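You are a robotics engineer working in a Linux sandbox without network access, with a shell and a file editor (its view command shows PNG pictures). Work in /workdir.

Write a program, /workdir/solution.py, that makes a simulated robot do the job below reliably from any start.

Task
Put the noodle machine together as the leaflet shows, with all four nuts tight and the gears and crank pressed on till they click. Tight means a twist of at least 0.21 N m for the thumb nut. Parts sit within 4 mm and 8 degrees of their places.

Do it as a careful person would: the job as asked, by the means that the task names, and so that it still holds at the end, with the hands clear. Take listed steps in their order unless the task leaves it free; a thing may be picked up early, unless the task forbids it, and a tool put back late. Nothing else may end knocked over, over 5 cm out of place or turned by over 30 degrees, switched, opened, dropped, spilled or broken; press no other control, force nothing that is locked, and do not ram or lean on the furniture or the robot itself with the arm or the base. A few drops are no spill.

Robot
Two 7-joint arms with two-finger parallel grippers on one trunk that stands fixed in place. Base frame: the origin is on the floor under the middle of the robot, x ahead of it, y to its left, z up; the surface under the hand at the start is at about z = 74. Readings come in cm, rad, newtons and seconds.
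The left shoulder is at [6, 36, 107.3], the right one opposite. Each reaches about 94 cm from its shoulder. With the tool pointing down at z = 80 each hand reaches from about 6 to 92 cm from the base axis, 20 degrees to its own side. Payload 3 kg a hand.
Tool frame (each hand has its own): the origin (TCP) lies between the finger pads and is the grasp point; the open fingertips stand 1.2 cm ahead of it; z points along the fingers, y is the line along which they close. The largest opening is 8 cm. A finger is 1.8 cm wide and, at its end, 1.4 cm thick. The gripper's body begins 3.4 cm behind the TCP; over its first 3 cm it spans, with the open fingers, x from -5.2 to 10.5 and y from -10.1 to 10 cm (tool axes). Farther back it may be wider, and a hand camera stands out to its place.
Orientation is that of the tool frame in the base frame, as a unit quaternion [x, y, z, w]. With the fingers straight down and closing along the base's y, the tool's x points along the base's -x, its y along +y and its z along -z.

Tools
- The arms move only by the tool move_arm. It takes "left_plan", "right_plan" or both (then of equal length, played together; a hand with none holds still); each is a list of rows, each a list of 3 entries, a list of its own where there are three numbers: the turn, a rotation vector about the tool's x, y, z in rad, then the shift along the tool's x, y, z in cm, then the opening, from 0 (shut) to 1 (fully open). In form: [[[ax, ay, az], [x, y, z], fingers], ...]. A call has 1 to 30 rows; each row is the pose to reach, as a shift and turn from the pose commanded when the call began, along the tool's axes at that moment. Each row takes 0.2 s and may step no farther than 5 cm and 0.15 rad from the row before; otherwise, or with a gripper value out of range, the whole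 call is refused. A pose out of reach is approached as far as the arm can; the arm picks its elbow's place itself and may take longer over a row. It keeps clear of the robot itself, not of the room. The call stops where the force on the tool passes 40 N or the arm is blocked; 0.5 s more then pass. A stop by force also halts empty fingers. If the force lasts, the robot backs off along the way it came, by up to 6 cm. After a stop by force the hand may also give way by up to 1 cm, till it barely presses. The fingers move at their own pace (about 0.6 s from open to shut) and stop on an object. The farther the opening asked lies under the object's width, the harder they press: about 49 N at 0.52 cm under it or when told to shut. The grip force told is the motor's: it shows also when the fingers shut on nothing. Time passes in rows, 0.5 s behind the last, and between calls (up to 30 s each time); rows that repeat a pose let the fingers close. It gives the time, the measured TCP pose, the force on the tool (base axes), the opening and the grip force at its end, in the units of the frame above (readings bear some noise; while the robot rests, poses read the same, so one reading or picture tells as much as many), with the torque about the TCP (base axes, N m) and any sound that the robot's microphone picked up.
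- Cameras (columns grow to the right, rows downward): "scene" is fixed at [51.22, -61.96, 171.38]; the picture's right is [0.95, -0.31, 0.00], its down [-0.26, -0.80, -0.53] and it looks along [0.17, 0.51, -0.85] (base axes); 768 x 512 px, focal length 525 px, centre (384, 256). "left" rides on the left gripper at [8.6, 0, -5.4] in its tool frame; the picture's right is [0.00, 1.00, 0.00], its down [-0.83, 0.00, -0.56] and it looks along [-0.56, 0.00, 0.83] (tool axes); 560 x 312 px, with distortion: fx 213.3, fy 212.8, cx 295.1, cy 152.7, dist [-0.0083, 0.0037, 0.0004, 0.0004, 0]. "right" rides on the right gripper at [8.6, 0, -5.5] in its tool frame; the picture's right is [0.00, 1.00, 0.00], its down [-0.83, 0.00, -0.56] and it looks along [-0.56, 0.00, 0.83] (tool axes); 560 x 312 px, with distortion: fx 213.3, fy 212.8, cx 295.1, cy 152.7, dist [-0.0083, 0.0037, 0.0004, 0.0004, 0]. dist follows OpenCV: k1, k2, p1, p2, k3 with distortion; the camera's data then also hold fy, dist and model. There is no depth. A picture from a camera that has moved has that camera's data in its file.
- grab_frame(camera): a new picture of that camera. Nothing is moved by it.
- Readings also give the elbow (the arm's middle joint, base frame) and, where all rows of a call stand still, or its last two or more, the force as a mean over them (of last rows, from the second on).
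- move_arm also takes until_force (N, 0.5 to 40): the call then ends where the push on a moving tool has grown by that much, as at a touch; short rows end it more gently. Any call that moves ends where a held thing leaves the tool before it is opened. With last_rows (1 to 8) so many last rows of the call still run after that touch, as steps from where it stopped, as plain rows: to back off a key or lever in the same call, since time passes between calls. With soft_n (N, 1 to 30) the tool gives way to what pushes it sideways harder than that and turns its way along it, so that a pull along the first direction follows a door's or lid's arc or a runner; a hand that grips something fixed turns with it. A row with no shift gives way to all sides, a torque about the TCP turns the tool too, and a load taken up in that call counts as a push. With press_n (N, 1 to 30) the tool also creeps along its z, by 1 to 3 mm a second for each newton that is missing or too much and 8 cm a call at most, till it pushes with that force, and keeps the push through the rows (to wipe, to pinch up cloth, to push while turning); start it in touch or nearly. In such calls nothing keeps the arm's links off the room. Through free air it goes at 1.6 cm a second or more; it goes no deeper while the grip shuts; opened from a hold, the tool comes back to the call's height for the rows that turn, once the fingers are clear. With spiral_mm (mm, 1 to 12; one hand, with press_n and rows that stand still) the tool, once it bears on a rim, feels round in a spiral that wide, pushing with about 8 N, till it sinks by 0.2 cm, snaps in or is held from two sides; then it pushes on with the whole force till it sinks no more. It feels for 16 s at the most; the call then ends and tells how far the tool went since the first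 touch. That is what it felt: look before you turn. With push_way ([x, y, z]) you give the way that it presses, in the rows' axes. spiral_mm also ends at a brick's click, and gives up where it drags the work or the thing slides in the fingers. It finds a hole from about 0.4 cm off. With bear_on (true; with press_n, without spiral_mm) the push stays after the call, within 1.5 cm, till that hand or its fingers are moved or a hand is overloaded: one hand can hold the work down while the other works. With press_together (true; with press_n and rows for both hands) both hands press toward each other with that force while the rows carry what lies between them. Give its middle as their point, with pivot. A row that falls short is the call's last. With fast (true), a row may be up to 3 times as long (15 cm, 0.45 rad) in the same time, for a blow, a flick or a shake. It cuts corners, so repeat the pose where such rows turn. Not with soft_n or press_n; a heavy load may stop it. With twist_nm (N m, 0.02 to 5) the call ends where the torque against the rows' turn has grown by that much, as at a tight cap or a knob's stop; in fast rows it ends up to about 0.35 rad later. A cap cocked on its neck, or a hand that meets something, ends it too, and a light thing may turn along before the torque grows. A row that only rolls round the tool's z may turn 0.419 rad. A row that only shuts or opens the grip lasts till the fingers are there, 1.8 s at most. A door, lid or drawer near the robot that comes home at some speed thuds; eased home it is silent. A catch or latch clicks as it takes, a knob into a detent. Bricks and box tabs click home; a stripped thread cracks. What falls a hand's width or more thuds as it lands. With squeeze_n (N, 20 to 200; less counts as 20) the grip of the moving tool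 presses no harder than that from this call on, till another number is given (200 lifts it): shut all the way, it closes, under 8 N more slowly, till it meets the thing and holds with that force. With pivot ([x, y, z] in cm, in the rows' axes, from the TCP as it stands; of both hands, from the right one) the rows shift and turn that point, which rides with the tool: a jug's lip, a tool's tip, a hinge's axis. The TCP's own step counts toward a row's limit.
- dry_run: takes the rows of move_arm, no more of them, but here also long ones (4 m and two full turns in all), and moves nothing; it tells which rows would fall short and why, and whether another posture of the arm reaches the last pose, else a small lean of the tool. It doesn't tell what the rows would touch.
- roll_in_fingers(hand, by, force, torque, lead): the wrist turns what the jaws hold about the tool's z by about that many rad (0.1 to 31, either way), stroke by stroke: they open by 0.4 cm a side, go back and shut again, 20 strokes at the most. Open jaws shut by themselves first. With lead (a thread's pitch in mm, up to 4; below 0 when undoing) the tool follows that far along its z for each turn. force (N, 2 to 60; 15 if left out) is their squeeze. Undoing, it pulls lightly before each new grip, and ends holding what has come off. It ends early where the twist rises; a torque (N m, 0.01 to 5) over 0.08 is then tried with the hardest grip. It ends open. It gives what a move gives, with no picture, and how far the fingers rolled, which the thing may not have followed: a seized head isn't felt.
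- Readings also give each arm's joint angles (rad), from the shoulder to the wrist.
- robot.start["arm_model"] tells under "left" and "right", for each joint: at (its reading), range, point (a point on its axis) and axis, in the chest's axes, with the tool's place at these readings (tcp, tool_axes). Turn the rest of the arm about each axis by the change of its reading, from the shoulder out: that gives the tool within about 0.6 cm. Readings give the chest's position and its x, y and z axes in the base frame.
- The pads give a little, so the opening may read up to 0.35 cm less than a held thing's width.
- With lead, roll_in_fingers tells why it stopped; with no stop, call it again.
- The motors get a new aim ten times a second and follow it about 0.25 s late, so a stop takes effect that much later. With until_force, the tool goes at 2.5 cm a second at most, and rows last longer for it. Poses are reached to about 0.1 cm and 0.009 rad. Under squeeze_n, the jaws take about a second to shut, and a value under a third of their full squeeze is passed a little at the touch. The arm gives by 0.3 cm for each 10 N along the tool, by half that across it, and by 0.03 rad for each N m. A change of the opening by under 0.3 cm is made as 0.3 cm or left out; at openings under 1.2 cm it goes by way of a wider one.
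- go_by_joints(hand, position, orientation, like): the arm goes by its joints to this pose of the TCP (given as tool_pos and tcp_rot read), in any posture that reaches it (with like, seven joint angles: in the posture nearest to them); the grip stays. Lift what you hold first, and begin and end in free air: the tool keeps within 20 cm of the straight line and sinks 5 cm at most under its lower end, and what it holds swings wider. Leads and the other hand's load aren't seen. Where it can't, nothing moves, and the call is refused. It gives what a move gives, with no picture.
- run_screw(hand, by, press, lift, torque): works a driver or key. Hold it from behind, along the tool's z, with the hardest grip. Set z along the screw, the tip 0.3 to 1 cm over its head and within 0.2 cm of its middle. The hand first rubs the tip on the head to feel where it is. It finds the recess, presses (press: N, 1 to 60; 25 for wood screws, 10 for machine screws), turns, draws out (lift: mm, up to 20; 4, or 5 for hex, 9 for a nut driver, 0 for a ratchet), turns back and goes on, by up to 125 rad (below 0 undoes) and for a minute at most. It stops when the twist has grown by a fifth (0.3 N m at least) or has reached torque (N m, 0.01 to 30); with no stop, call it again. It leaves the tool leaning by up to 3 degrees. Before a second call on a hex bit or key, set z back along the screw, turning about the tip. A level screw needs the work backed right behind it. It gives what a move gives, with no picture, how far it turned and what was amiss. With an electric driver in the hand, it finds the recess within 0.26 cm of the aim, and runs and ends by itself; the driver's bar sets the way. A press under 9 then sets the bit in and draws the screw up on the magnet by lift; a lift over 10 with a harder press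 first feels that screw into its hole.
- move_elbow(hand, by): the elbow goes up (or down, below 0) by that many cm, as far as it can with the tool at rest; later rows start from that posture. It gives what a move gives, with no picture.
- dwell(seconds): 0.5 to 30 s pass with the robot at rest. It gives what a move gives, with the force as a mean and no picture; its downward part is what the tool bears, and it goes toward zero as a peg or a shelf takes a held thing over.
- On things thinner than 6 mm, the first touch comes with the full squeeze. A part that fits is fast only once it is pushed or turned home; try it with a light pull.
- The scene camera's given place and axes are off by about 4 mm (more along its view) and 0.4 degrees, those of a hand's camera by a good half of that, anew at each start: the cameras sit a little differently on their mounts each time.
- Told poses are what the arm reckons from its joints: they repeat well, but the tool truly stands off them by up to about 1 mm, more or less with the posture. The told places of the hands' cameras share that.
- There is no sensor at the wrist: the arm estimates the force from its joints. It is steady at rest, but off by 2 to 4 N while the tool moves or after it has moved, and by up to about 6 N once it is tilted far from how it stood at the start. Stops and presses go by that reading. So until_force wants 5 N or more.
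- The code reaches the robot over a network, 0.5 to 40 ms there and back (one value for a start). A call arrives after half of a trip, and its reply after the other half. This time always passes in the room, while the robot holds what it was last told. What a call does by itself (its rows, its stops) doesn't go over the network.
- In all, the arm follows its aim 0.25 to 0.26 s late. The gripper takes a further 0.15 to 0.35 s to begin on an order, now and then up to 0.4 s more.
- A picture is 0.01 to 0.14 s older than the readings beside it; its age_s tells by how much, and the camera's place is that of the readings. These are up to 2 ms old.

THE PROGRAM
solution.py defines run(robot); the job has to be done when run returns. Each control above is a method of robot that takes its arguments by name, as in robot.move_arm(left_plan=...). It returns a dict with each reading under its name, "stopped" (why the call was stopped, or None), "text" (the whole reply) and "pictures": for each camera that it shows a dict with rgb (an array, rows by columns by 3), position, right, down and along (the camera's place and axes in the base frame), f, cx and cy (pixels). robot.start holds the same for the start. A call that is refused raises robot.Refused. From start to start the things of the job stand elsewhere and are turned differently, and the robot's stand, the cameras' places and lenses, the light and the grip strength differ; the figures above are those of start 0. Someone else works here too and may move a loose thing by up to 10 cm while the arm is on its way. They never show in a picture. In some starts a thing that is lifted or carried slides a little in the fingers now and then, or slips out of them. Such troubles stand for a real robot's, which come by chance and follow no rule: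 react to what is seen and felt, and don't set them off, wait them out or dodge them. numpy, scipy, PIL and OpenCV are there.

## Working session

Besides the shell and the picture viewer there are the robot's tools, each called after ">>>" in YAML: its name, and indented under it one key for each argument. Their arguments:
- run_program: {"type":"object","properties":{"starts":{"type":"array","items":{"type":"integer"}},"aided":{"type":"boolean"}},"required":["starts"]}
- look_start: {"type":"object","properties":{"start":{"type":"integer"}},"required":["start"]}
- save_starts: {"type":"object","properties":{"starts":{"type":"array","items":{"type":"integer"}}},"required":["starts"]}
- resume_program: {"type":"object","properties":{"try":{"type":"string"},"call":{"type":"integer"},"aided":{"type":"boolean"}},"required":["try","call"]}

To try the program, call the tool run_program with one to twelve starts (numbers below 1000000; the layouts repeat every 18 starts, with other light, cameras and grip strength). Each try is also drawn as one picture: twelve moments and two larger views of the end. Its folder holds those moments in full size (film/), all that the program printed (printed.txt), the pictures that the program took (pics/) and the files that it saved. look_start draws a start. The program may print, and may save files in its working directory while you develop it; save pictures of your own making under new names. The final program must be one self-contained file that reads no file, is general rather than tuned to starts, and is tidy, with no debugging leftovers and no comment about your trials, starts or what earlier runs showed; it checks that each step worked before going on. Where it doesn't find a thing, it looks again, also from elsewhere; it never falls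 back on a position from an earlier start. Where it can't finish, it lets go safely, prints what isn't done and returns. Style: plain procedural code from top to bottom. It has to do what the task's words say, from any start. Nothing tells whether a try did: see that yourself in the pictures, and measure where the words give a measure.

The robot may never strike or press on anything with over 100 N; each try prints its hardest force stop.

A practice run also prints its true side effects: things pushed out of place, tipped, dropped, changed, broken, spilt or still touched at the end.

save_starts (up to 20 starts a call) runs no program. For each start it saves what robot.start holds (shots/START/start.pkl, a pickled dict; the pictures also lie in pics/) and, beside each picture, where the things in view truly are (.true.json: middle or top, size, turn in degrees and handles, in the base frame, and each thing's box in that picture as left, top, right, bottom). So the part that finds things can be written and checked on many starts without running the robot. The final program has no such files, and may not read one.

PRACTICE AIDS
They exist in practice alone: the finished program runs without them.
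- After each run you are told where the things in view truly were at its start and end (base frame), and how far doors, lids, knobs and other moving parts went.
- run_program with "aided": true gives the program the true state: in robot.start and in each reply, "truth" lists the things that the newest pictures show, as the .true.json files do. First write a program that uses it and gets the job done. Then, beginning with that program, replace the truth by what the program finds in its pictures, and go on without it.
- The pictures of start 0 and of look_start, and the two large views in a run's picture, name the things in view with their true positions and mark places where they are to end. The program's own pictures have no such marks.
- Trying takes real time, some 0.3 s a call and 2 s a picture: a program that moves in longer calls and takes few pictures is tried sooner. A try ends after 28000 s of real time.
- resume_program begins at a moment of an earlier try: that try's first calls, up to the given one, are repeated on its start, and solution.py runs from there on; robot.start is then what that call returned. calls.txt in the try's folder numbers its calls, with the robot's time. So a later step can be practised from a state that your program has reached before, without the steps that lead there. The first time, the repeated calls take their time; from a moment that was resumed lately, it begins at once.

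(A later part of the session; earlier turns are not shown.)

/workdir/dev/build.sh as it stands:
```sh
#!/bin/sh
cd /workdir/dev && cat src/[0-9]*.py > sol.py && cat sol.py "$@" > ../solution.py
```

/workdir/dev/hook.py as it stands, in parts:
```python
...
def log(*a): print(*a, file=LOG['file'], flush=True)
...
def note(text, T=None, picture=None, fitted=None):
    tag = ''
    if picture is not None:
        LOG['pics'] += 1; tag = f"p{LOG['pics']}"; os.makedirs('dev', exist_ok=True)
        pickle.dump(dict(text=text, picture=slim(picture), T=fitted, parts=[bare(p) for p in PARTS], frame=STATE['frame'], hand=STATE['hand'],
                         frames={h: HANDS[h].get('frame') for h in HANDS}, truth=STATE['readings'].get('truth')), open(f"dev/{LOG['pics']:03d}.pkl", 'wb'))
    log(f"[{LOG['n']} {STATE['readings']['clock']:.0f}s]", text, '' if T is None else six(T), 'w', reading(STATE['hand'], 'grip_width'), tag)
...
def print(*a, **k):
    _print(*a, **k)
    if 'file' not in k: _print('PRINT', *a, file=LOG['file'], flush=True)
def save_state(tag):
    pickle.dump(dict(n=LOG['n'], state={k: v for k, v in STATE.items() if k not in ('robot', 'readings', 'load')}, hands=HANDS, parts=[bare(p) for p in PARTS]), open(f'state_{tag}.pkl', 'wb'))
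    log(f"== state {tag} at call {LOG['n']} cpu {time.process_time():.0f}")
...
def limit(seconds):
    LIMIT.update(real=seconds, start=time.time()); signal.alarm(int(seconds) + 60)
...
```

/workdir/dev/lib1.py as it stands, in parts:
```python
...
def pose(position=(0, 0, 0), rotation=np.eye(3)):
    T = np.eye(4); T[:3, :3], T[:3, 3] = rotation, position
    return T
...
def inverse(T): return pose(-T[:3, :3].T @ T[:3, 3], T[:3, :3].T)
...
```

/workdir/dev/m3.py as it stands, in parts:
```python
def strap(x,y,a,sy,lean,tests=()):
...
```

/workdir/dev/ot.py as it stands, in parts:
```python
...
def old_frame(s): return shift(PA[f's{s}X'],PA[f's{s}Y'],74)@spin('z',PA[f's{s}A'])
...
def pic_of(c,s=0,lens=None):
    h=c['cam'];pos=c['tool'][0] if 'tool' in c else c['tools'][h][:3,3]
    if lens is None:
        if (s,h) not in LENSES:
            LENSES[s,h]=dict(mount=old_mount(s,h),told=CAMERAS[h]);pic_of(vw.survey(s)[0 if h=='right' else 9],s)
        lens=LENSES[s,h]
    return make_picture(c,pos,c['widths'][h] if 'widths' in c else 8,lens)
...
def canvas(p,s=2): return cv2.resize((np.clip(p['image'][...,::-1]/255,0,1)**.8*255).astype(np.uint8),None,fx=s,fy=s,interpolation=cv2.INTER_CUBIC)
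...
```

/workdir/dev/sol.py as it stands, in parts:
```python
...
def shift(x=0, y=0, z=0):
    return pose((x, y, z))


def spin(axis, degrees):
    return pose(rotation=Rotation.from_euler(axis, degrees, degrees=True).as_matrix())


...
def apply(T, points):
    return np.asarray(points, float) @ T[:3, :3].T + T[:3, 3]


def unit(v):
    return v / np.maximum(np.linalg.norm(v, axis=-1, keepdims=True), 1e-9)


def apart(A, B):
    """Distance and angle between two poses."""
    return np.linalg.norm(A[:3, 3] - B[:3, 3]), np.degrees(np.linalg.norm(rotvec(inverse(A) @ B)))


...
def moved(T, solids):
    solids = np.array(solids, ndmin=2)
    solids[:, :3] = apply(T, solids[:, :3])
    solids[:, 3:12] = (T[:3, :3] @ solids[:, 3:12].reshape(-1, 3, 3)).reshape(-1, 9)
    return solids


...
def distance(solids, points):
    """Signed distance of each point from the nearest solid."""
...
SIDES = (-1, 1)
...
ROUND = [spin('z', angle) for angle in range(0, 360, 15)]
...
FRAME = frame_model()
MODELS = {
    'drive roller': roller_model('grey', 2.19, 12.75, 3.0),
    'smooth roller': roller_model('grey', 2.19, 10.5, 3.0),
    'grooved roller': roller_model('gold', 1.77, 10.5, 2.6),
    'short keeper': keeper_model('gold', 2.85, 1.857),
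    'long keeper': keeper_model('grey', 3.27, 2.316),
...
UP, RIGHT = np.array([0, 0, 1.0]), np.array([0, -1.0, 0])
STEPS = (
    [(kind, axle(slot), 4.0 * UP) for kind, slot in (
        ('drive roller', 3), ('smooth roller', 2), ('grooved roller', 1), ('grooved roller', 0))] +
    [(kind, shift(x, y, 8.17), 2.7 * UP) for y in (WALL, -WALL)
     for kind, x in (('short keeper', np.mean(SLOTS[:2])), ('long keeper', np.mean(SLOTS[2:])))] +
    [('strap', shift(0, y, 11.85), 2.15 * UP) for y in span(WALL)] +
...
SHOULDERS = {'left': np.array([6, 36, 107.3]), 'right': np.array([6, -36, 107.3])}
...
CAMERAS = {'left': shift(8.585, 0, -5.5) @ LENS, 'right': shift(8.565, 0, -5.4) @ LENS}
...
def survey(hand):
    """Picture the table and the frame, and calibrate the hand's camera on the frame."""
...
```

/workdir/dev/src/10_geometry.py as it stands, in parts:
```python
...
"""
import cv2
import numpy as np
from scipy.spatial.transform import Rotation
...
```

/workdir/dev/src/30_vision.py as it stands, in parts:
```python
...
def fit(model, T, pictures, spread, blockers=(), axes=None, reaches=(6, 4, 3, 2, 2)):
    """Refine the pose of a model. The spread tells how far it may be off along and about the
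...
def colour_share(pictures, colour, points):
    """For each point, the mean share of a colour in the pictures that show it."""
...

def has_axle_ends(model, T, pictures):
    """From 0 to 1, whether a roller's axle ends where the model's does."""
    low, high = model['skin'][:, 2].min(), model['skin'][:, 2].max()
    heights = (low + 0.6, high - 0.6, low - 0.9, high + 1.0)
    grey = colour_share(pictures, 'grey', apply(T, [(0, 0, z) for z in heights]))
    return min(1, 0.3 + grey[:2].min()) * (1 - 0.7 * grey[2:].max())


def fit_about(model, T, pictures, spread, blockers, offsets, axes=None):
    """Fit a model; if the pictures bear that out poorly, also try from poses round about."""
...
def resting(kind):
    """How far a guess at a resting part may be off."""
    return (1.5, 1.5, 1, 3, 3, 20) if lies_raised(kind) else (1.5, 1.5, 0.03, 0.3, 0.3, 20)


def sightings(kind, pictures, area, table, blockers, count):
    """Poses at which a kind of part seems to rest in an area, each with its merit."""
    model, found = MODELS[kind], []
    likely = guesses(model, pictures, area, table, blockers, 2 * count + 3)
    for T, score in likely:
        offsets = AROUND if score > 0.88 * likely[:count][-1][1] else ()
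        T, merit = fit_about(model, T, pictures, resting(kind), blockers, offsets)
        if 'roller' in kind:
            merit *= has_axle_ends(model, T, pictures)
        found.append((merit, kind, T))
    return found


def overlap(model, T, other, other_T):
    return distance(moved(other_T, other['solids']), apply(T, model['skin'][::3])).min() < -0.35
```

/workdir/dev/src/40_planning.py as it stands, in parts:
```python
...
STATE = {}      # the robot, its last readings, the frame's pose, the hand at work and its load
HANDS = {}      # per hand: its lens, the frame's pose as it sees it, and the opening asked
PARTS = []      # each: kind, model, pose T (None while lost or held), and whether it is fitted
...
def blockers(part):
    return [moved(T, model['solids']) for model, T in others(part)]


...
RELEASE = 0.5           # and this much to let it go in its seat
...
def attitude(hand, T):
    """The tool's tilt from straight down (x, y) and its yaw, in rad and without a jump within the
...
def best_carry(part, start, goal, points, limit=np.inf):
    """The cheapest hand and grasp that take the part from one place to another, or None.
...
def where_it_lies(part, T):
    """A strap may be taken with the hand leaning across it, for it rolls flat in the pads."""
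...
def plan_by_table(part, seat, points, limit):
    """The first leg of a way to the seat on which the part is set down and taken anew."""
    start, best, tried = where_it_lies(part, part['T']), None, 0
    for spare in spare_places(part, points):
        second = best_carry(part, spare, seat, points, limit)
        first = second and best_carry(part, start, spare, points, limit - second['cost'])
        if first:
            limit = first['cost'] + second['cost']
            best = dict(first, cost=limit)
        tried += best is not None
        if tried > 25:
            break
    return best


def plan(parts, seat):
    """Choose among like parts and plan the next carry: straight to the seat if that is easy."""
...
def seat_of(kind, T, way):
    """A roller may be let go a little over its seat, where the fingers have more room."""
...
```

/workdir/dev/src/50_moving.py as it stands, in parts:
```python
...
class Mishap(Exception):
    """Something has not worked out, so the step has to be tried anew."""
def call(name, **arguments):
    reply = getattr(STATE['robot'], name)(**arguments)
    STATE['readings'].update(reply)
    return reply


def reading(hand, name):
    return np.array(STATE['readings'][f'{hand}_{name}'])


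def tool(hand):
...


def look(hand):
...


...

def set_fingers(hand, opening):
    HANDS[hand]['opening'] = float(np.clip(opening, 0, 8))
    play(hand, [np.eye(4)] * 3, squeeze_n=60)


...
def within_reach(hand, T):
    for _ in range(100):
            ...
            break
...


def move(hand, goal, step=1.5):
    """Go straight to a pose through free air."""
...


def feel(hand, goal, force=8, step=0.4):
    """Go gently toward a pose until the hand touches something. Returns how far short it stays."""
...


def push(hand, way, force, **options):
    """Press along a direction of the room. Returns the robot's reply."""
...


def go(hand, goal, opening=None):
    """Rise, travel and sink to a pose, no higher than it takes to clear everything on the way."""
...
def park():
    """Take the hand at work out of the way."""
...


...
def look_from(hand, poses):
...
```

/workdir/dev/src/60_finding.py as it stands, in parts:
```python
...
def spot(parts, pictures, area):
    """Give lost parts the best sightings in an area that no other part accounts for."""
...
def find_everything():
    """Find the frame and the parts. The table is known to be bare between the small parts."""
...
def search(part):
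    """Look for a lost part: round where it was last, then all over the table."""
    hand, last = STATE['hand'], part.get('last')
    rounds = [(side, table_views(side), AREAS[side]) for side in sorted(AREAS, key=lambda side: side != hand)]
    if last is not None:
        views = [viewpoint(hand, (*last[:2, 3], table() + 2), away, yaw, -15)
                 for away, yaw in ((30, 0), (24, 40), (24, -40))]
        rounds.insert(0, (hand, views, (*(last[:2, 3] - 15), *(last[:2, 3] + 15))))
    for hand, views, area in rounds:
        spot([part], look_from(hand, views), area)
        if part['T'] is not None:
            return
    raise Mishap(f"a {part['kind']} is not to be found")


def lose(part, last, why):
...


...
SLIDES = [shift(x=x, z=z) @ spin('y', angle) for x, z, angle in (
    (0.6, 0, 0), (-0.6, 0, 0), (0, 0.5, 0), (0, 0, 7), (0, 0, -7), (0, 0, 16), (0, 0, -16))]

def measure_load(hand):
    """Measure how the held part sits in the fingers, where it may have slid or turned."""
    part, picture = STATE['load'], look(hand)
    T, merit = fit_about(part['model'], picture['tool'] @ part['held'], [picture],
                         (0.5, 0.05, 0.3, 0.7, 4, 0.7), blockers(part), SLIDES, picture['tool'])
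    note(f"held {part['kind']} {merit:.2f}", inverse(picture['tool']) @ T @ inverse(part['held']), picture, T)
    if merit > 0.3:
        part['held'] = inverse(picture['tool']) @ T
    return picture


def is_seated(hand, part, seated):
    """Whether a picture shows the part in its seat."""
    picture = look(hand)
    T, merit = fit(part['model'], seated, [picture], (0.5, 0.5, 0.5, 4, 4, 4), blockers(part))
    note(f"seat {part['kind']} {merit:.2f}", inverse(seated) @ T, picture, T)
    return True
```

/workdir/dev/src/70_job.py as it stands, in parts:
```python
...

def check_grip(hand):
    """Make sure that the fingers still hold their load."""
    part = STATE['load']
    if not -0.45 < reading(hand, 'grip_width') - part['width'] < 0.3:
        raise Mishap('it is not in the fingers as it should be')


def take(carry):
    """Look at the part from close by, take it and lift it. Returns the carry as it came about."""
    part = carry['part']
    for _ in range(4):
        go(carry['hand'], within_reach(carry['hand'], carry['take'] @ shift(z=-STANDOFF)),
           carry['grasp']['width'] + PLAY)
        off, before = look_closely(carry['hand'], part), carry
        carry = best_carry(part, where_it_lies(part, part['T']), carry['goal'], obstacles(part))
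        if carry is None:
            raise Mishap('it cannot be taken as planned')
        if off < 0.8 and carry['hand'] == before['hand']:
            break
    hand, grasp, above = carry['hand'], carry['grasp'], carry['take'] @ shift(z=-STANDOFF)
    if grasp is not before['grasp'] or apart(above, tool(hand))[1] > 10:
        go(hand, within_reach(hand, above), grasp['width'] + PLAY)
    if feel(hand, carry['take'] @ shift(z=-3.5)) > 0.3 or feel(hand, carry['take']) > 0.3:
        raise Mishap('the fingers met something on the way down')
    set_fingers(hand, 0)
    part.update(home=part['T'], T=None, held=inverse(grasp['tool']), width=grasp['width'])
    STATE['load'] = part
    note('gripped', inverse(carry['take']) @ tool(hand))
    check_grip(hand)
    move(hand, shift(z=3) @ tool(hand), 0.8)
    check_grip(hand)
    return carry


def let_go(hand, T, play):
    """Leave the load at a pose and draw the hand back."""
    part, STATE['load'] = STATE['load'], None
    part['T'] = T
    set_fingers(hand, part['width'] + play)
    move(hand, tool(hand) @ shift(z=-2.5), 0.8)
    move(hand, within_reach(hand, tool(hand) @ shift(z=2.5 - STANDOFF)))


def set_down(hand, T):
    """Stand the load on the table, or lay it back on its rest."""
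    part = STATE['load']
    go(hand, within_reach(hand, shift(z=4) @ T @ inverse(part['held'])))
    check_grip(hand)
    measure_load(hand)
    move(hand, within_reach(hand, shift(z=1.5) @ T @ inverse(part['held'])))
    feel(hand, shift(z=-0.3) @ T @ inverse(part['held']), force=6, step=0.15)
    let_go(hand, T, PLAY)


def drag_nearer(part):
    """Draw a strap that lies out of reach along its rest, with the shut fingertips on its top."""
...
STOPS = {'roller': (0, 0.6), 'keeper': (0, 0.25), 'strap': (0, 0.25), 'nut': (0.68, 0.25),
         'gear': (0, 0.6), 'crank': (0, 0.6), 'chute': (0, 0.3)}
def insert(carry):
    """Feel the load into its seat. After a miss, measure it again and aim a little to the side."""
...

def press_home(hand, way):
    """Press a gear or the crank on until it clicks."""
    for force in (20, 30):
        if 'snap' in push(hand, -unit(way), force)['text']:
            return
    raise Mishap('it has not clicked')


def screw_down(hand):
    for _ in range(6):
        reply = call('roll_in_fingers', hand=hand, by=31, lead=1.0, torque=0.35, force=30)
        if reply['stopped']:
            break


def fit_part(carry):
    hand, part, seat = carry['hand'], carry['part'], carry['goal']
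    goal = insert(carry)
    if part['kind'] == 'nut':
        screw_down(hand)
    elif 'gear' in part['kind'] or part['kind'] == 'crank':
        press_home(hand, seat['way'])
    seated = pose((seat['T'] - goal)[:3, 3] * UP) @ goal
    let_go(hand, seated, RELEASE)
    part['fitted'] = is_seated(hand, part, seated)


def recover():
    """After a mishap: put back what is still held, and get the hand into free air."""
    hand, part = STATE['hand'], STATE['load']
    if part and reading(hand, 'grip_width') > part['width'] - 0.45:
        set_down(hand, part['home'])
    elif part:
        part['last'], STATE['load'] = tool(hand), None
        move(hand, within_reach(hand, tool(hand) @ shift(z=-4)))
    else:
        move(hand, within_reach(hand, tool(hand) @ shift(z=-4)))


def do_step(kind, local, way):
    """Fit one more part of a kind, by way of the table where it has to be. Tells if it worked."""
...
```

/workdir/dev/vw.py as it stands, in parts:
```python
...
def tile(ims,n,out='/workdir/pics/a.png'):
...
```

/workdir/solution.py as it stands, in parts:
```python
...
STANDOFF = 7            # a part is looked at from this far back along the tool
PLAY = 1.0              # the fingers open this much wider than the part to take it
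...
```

```bash
cd /workdir/dev; python - <<'EOF'
import re
def sub(path, old, new):
    s = open(path).read(); assert s.count(old) == 1, (path, old[:60], s.count(old)); open(path, 'w').write(s.replace(old, new))

sub('src/30_vision.py', '''def has_axle_ends(model, T, pictures):
    """From 0 to 1, whether a roller's axle ends where the model's does."""
    low, high = model['skin'][:, 2].min(), model['skin'][:, 2].max()
    heights = (low + 0.6, high - 0.6, low - 0.9, high + 1.0)
    grey = colour_share(pictures, 'grey', apply(T, [(0, 0, z) for z in heights]))
    return min(1, 0.3 + grey[:2].min()) * (1 - 0.7 * grey[2:].max())
''', '''def has_roller_ends(model, T, pictures):
    """From 0 to 1, whether a roller's body and axle end where the model's do."""
    low, high = model['skin'][:, 2].min(), model['skin'][:, 2].max()
    heights = (low + 0.6, high - 0.6, low - 0.9, high + 1.0)
    grey = colour_share(pictures, 'grey', apply(T, [(0, 0, z) for z in heights]))
    crest = apply(T, [(0, 0, z) for z in (-6.1, -5.7, -5.3, 5.3, 5.7, 6.1)]) + 0.9 * model['solids'][0, 12] * UP
    body = colour_share(pictures, model['colour'], crest).reshape(2, 3).mean(1)
    return min(1, 0.3 + grey[:2].min()) * (1 - 0.7 * grey[2:].max()) * min(1, 0.4 + body.min())
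''')
sub('src/30_vision.py', '''        if 'roller' in kind:
            merit *= has_axle_ends(model, T, pictures)
        found.append((merit, kind, T))
''', '''        found.append((merit, kind, T))
        if 'roller' in kind:
            flips = [T @ shift(z=along) @ spin('y', 180) for along in (0, model['skin'][:, 2].max() - 8.68)]
            fits = [(T, merit)] + [fit(model, flip, pictures, resting(kind), blockers) for flip in flips]
            found[-1:] = [(merit * has_roller_ends(model, T, pictures), kind, T) for T, merit in fits]
''')
EOF
sh build.sh; cat > t20.py <<'EOF'
from ot import *
import sys,collections
COUNT=collections.Counter(k for k,_,_ in STEPS)
for s in eval(sys.argv[1]):
    sv=vw.survey(s);F=old_frame(s);bl=[moved(F,FRAME['solids'])];res=[];P=[pic_of(sv[i],s) for i in (9,10,11)]
    for kind,m in MODELS.items():
        if 'roller' in kind: res+=sightings(kind,P,(52,5,98,50),74,bl,COUNT[kind])
    got=[]
    for q,k,T in sorted(res,key=lambda r:-r[0]):
        if sum(g[1]==k for g in got)<COUNT[k] and not any(overlap(MODELS[k],T,MODELS[g[1]],g[2]) for g in got): got.append((q,k,T))
    out=[]
    for q,k,T in got:
        riv=[r[0] for r in res if overlap(MODELS[k],T,MODELS[r[1]],r[2]) and (r[1]!=k or apart(r[2],T)[0]>.6 or r[2][:3,2]@T[:3,2]<0)]
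        out.append(f"{k[:3]} {q:.2f}/{max(riv,default=0):.2f} {T[1,2]:+.0f}")
    print(s,'; '.join(out),flush=True)
EOF
(python t20.py "range(0,9)" > o1.txt &) ; python t20.py "range(9,18)" > o2.txt; sleep 5; cat o1.txt o2.txt
```

```text
0 gro 0.79/0.25 -1; gro 0.78/0.25 -1; smo 0.72/0.38 -1; dri 0.66/0.17 -1
1 gro 0.79/0.25 -1; gro 0.79/0.25 -1; smo 0.74/0.43 -1; dri 0.65/0.16 -1
2 gro 0.77/0.23 -1; gro 0.76/0.23 -1; smo 0.68/0.39 -1; dri 0.58/0.14 -1
3 gro 0.75/0.24 -1; gro 0.75/0.24 -1; smo 0.67/0.42 -1; dri 0.55/0.14 -1
4 gro 0.79/0.24 -1; gro 0.78/0.24 -1; smo 0.71/0.36 -1; dri 0.61/0.15 -1
5 gro 0.82/0.26 -1; gro 0.82/0.26 -1; smo 0.76/0.38 -1; dri 0.67/0.17 -1
6 gro 0.82/0.26 -1; gro 0.81/0.26 -1; smo 0.75/0.41 -1; dri 0.65/0.15 -1
7 gro 0.81/0.23 -1; gro 0.81/0.23 -1; smo 0.69/0.41 -1; dri 0.63/0.15 -1
8 gro 0.73/0.23 -1; gro 0.72/0.23 -1; smo 0.60/0.36 -1; dri 0.54/0.14 -1
9 gro 0.79/0.24 -1; gro 0.78/0.24 -1; smo 0.70/0.37 -1; dri 0.68/0.18 -1
10 dri 0.62/0.17 -1; gro 0.60/0.25 -1; smo 0.59/0.39 -1; gro 0.59/0.25 -1
11 gro 0.73/0.24 -1; gro 0.73/0.24 -1; smo 0.68/0.31 -1; dri 0.60/0.16 -1
12 gro 0.76/0.25 -1; gro 0.76/0.25 -1; smo 0.66/0.42 -1; dri 0.60/0.16 -1
13 gro 0.77/0.72 -1; gro 0.77/0.72 -1; smo 0.68/0.37 -1; dri 0.59/0.17 -1
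14 gro 0.77/0.25 -1; gro 0.77/0.25 -1; smo 0.72/0.39 -1; dri 0.68/0.17 -1
15 gro 0.79/0.26 -1; gro 0.79/0.26 -1; smo 0.75/0.31 -1; dri 0.71/0.19 -1
16 gro 0.72/0.23 -1; gro 0.71/0.23 -1; smo 0.61/0.41 -1; dri 0.57/0.14 -1
17 gro 0.73/0.23 -1; gro 0.73/0.23 -1; smo 0.61/0.33 -1; dri 0.51/0.14 -1
```

```bash
cd /workdir/dev; cat > t21.py <<'EOF'
from ot import *
s=13;sv=vw.survey(s);F=old_frame(s);bl=[moved(F,FRAME['solids'])];P=[pic_of(sv[i],s) for i in (9,10,11)]
for q,k,T in sorted(sightings('grooved roller',P,(52,5,98,50),74,bl,2),key=lambda r:-r[0])[:7]: print(round(q,2),T[:3,3],T[:3,2])
vw.tile([canvas(p,1) for p in P[:2]],2)
EOF
python t21.py
```

```text
0.77 [58.82 29.39 76.39] [ 0.18 -0.98 -0.  ]
0.77 [58.82 29.39 76.4 ] [ 0.18 -0.98 -0.  ]
0.72 [58.9  29.11 75.85] [ 0.18 -0.98 -0.01]
0.7 [65.53 30.67 76.52] [ 0.18 -0.98  0.  ]
0.7 [65.53 30.68 76.51] [ 0.18 -0.98  0.  ]
0.26 [59.14 27.66 76.4 ] [-0.18  0.98 -0.  ]
0.23 [65.86 28.91 76.53] [-0.18  0.98 -0.  ]
```

View /workdir/pics/a.png

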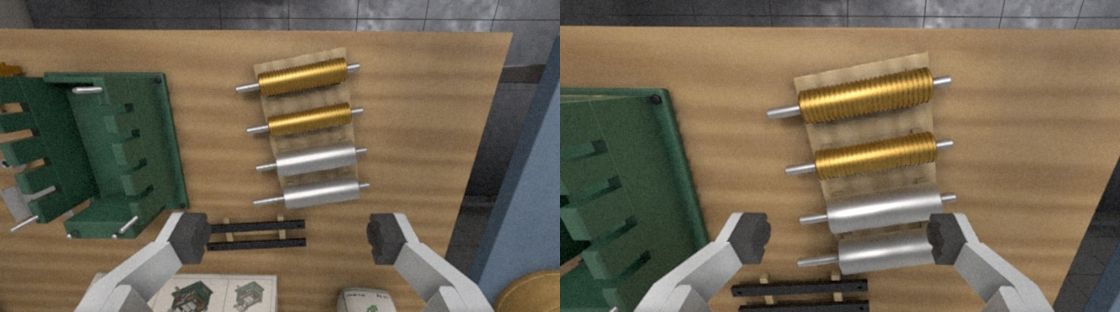

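```bash
cd /workdir/dev; cat > ed.py <<'EOF'
def sub(path, old, new):
    path = '/workdir/dev/src/' + path if '/' not in path else path
    s = open(path).read(); assert s.count(old) == 1, (path, old[:70], s.count(old)); open(path, 'w').write(s.replace(old, new))
def cut(path, first, last, new):
    """replace from the start of `first` up to (not including) `last`"""
    path = '/workdir/dev/src/' + path if '/' not in path else path
    s = open(path).read(); assert s.count(first) == 1, (first, s.count(first)); a = s.index(first); b = s.index(last, a + 1) if last else len(s)
    open(path, 'w').write(s[:a] + new + s[b:])
EOF
python - <<'EOF'
from ed import *
sub('30_vision.py', '''    return distance(moved(other_T, other['solids']), apply(T, model['skin'][::3])).min() < -0.35
''', '''    gaps = distance(moved(other_T, other['solids']), apply(T, model['skin'][::3]))
    return gaps.min() < -0.35 or np.mean(gaps < 0.1) > 0.5
''')
sub('50_moving.py', '''    reply = getattr(STATE['robot'], name)(**arguments)
    STATE['readings'].update(reply)
''', '''    try:
        reply = getattr(STATE['robot'], name)(**arguments)
    except STATE['robot'].Refused as refusal:
        raise Mishap(refusal)
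    STATE['readings'].update(reply)
    STATE['clicked'] |= 'snap' in reply['text']
''')
cut('60_finding.py', 'def measure_load', None, '''def measure_load(hand):
    """Measure how the held part sits in the fingers, where it may have slid or turned.
    The grooves in the pads hold an upright round part in their middle."""
    part, picture = STATE['load'], look(hand)
    centred = part['model']['turns'] is ROUND and abs(part['held'][2, 2]) > 0.99
    T, merit = fit_about(part['model'], picture['tool'] @ part['held'], [picture],
                         (0.04 if centred else 0.5, 0.05, 0.3, 0.7, 4, 0.7), blockers(part),
                         SLIDES[2 * centred:], picture['tool'])
    note(f"held {part['kind']} {merit:.2f}", inverse(picture['tool']) @ T @ inverse(part['held']), picture, T)
    if merit > 0.3:
        part['held'] = inverse(picture['tool']) @ T


def is_seated(hand, part):
    """Whether a picture shows the part in its seat."""
    picture = look(hand)
    T, merit = fit(part['model'], part['T'], [picture], (0.5, 0.5, 0.5, 4, 4, 4), blockers(part))
    note(f"seat {part['kind']} {merit:.2f}", inverse(part['T']) @ T, picture, T)
    return True
''')
cut('70_job.py', 'def press_home', None, '''def press_home(hand, way):
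    """Press a gear or the crank on, harder and harder, until it clicks."""
    for force in (15, 23, 30):
        if not STATE['clicked']:
            push(hand, -unit(way), force)
            note(f'pressed {force}', tool(hand))
    if not STATE['clicked']:
        feel(hand, pose(-2 * unit(way)) @ tool(hand), force=40, step=0.1)
    if not STATE['clicked']:
        print('no click')


PITCH = 0.1 / (2 * np.pi)       # how far a nut sinks for each rad


def turn_nut(nut, by, torque):
    """Turn a nut on by an angle in rad, or till the twist reaches a torque; tells if it has."""
    hand = nut['hand']
    grip = nut['grip'] @ shift(z=-nut['proud'])
    grip = grip @ spin('z', np.degrees(attitude(hand, grip)[1] - 1.5))
    HANDS[hand]['opening'] = 4
    if apart(tool(hand), grip)[0] > 1:
        go(hand, within_reach(hand, grip @ shift(z=-3)))
    move(hand, grip, 0.6)
    reply = call('roll_in_fingers', hand=hand, by=by, lead=1, torque=torque, force=30)
    note(f"turned {by} {torque} {reply['stopped']} {attitude(hand, tool(hand))[1]:.2f}", inverse(grip) @ tool(hand))
    nut['proud'] = max(0, nut['proud'] - PITCH * reply['fingers rolled'])
    return 'twist' in (reply['stopped'] or '')


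def tighten_nuts():
    """Make both nuts of a strap snug and only then tight, since one alone would tilt the strap."""
    nuts = [part for part in PARTS if part['kind'] == 'nut' and part['fitted']]
    for side in SIDES:
        pair = [nut for nut in nuts if side * apply(inverse(STATE['frame']), nut['T'][:3, 3])[1] > 0]
        for nut, torque in [(nut, torque) for torque in (0.08, 0.32) for nut in pair]:
            nut['tight'] = any(turn_nut(nut, 12, torque) for _ in range(4)) and torque > 0.21
            move(nut['hand'], within_reach(nut['hand'], tool(nut['hand']) @ shift(z=-4)))


def fit_part(carry):
    hand, part, seat = carry['hand'], carry['part'], carry['goal']
    STATE['clicked'] = False
    goal = insert(carry)
    seated = pose((seat['T'] - goal)[:3, 3] * UP) @ goal
    if part['kind'] == 'nut':
        part.update(hand=hand, grip=goal @ inverse(part['held']) @ shift(z=0), proud=STOPS['nut'][0])
        part['grip'] = goal @ inverse(carry['grasp']['tool'] @ part['held']) @ inverse(inverse(carry['grasp']['tool']))
        part['grip'] = goal @ carry['grasp']['tool']
        set_fingers(hand, 4)
        for _ in range(3):
            turn_nut(part, 12, 0.08)
    elif 'gear' in part['kind'] or part['kind'] == 'crank':
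        press_home(hand, seat['way'])
    let_go(hand, seated, RELEASE)
    part['fitted'] = is_seated(hand, part)


def recover():
    """After a mishap: put back what is still held, and get the hand into free air."""
    for _ in range(3):
        hand, part = STATE['hand'], STATE['load']
        try:
            if part and reading(hand, 'grip_width') > part['width'] - 0.45:
                return set_down(hand, part['home'])
            if part:
                part['last'], STATE['load'] = tool(hand), None
            return move(hand, within_reach(hand, tool(hand) @ shift(z=-4)))
        except Mishap as mishap:
            print(f'while making good: {mishap}')


def do_step(kind, local, way):
    """Fit one more part of a kind, by way of the table where it has to be. Tells if it worked."""
    parts = [part for part in PARTS if part['kind'] == kind and not part['fitted']]
    for _ in range(8):
        try:
            for part in parts:
                if part['T'] is None and not part.get('given up'):
                    search(part)
            parts = [part for part in parts if part['T'] is not None]
            if not parts:
                return False
            carry = plan(parts, seat_of(kind, local, way))
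            if carry is None and kind == 'strap':
                drag_nearer(min(parts, key=lambda part: part['T'][0, 3]))
            elif carry is None:
                print(f'{kind}: there is no way to take it')
                return False
            elif 'way' in carry['goal']:
                note(f"plan {kind} {carry['hand']} {carry['cost']:.1f}", carry['take'])
                fit_part(take(carry))
                if carry['part']['fitted']:
                    return True
            else:
                note(f"relay {kind} {carry['hand']} {carry['cost']:.1f}", carry['leave'])
                carry = take(carry)
                set_down(carry['hand'], carry['leave'] @ inverse(carry['grasp']['tool']))
        except Mishap as mishap:
            print(f'{kind}: {mishap}')
            recover()
    return False


def begin(robot):
    STATE.update(robot=robot, readings=dict(robot.start), frame=shift(70, 0, 74), hand='left', load=None, clicked=False)
    HANDS.update({hand: dict(lens=dict(mount=CAMERAS[hand]), opening=8) for hand in SHOULDERS})
    PARTS[:] = [dict(kind=kind, model=MODELS[kind], T=None, fitted=False) for kind, _, _ in STEPS]


def run(robot):
    begin(robot)
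    find_everything()
    for step in STEPS:
        if step[0] == 'red gear':
            tighten_nuts()
        if not do_step(*step):
            break
    park()
''')
sub('70_job.py', '''        part.update(hand=hand, grip=goal @ inverse(part['held']) @ shift(z=0), proud=STOPS['nut'][0])
        part['grip'] = goal @ inverse(carry['grasp']['tool'] @ part['held']) @ inverse(inverse(carry['grasp']['tool']))
        part['grip'] = goal @ carry['grasp']['tool']
''', '''        part.update(hand=hand, grip=goal @ carry['grasp']['tool'], proud=STOPS['nut'][0])
''')
sub('60_finding.py', '''    raise Mishap(f"a {part['kind']} is not to be found")
''', '''    part['given up'] = True
    print(f"a {part['kind']} is not to be found")
''')
sub('40_planning.py', '''    start, best, tried = where_it_lies(part, part['T']), None, 0
''', '''    start, best, tried = where_it_lies(part, part['T']), None, 0
    if best_carry(part, start, start, points) is None:
        return None
''')
EOF
grep -rn "fingers rolled\|fingers_rolled" ../runs/01[0-9]*/printed.txt | head -3 | cut -c1-200; sed -n 1,12p lib1.py; grep -n "keys" *.py | head
```

```text
import numpy as np, cv2, pickle
from scipy.spatial.transform import Rotation
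TABLE=74.0
DOWN=np.diag([-1.0,1.0,-1.0])
S={}
def turn(axis, degrees): return Rotation.from_euler(axis, degrees, degrees=True).as_matrix()
def pose(position=(0, 0, 0), rotation=np.eye(3)):
    T = np.eye(4); T[:3, :3], T[:3, 3] = rotation, position
    return T
def flat_pose(x, y, z, yaw=0): return pose((x, y, z), turn('z', yaw))
def shift(x=0,y=0,z=0): return pose((x,y,z))
def spin(a,d): return pose((0,0,0),turn(a,d))
dimfit.py:5:    keys=list(P);P=dict(P);P0=dict(P);n=len(keys)
dimfit.py:9:        m=build(P);ms=[build({**P,k:P[k]+1e-5}) for k in keys];L=[];M=[]
dimfit.py:22:        for i,k in enumerate(keys): P[k]=P0[k]+tot[i]
e1.py:6:    print(S['r']['text']); print(S['r'].keys(), S['r']['pictures'].keys())
f_all.py:38:    dims=[k for k in dict.fromkeys(list(PF)+list(PG)) if k!='fa']
fitdim.py:17:    keys=list(sig);P0=dict(P if P0 is None else P0);P=dict(P);ix={k:i for i,k in enumerate(keys)}
fitdim.py:18:    for k in keys: P.setdefault(k,0.);P0.setdefault(k,0.)
fitdim.py:43:        L=np.array([1/sig[k]**2 for k in keys]);x0=np.array([P[k]-P0[k] for k in keys]);dx=np.zeros(len(keys))
fitdim.py:49:        for k,d in zip(keys,dx): P[k]+=d
```

```bash
cd /workdir/dev; python - <<'EOF'
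from ed import *
sub('10_geometry.py', 'import cv2\n', 'import re\n\nimport cv2\n')
sub('70_job.py', '''PITCH * reply['fingers rolled'])''', '''PITCH * float(re.search(r'rolled: (\\S+)', reply['text'])[1]))''')
cut('70_job.py', 'def let_go', 'def set_down', '''def release(hand, T, play):
    """Leave the load at a pose."""
    part, STATE['load'] = STATE['load'], None
    part['T'] = T
    set_fingers(hand, part['width'] + play)


def draw_back(hand):
    move(hand, tool(hand) @ shift(z=-2.5), 0.8)
    move(hand, within_reach(hand, tool(hand) @ shift(z=2.5 - STANDOFF)))


''')
sub('70_job.py', '''    let_go(hand, T, PLAY)
''', '''    release(hand, T, PLAY)
    draw_back(hand)
''')
cut('70_job.py', '''    if part['kind'] == 'nut':
        part.update''', '''    part['fitted'] = is_seated''', '''    if 'gear' in part['kind'] or part['kind'] == 'crank':
        press_home(hand, seat['way'])
    release(hand, seated, RELEASE)
    if part['kind'] == 'nut':
        part.update(hand=hand, grip=goal @ carry['grasp']['tool'], proud=STOPS['nut'][0])
        set_fingers(hand, 4)
        for _ in range(3):
            turn_nut(part, 12, 0.08)
    draw_back(hand)
''')
sub('70_job.py', '''    set_fingers(hand, 0)
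    part.update(home=part['T'], T=None, held=inverse(grasp['tool']), width=grasp['width'])
    STATE['load'] = part
    note('gripped', inverse(carry['take']) @ tool(hand))
    check_grip(hand)
''', '''    set_fingers(hand, 0)
    part.update(home=part['T'], T=None, held=inverse(grasp['tool']), width=grasp['width'])
    note(f"gripped {reading(hand, 'finger_force')}", inverse(carry['take']) @ tool(hand))
    if not holds(hand, part):
        set_fingers(hand, max(grasp['width'], reading(hand, 'grip_width')) + PLAY)
        lose(part, part['home'], 'the fingers did not close on it as they should')
    STATE['load'] = part
''')
cut('70_job.py', 'def check_grip', 'def take', '''def holds(hand, part):
    return -0.45 < reading(hand, 'grip_width') - part['width'] < 0.3 and reading(hand, 'grip_width') > 0.15


def check_grip(hand):
    if not holds(hand, STATE['load']):
        raise Mishap('it has slipped')


''')
sub('70_job.py', '''if part and reading(hand, 'grip_width') > part['width'] - 0.45:''', '''if part and holds(hand, part):''')
sub('60_finding.py', '''        spot([part], look_from(hand, views), area)
''', '''        pictures = look_from(hand, views)
        [note(f"search {part['kind']}", None, picture) for picture in pictures]
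        spot([part], pictures, area)
''')
sub('50_moving.py', '''def set_fingers(hand, opening):''', '''def set_fingers(hand, opening):''')
EOF
cat > u3.py <<'EOF'
def run(robot):
    limit(4500)
    begin(robot);find_everything()
    for step in STEPS:
        try:
            if step[0]=='red gear': tighten_nuts()
            if not do_step(*step): print('FAILED',step[0])
        except Exception:
            log(traceback.format_exc());print('CRASH',step[0]);STATE['load']=None
    save_state('end');park()
EOF
sh build.sh hook.py u3.py; python -c "import ast;ast.parse(open('../solution.py').read())"; python -m pyflakes ../solution.py 2>&1 | head; free -m
```

```text
python3.13: No module named pyflakes
               total        used        free      shared  buff/cache   available
Mem:            3984         338        3446          13         420        3646
Swap:              0           0           0
```

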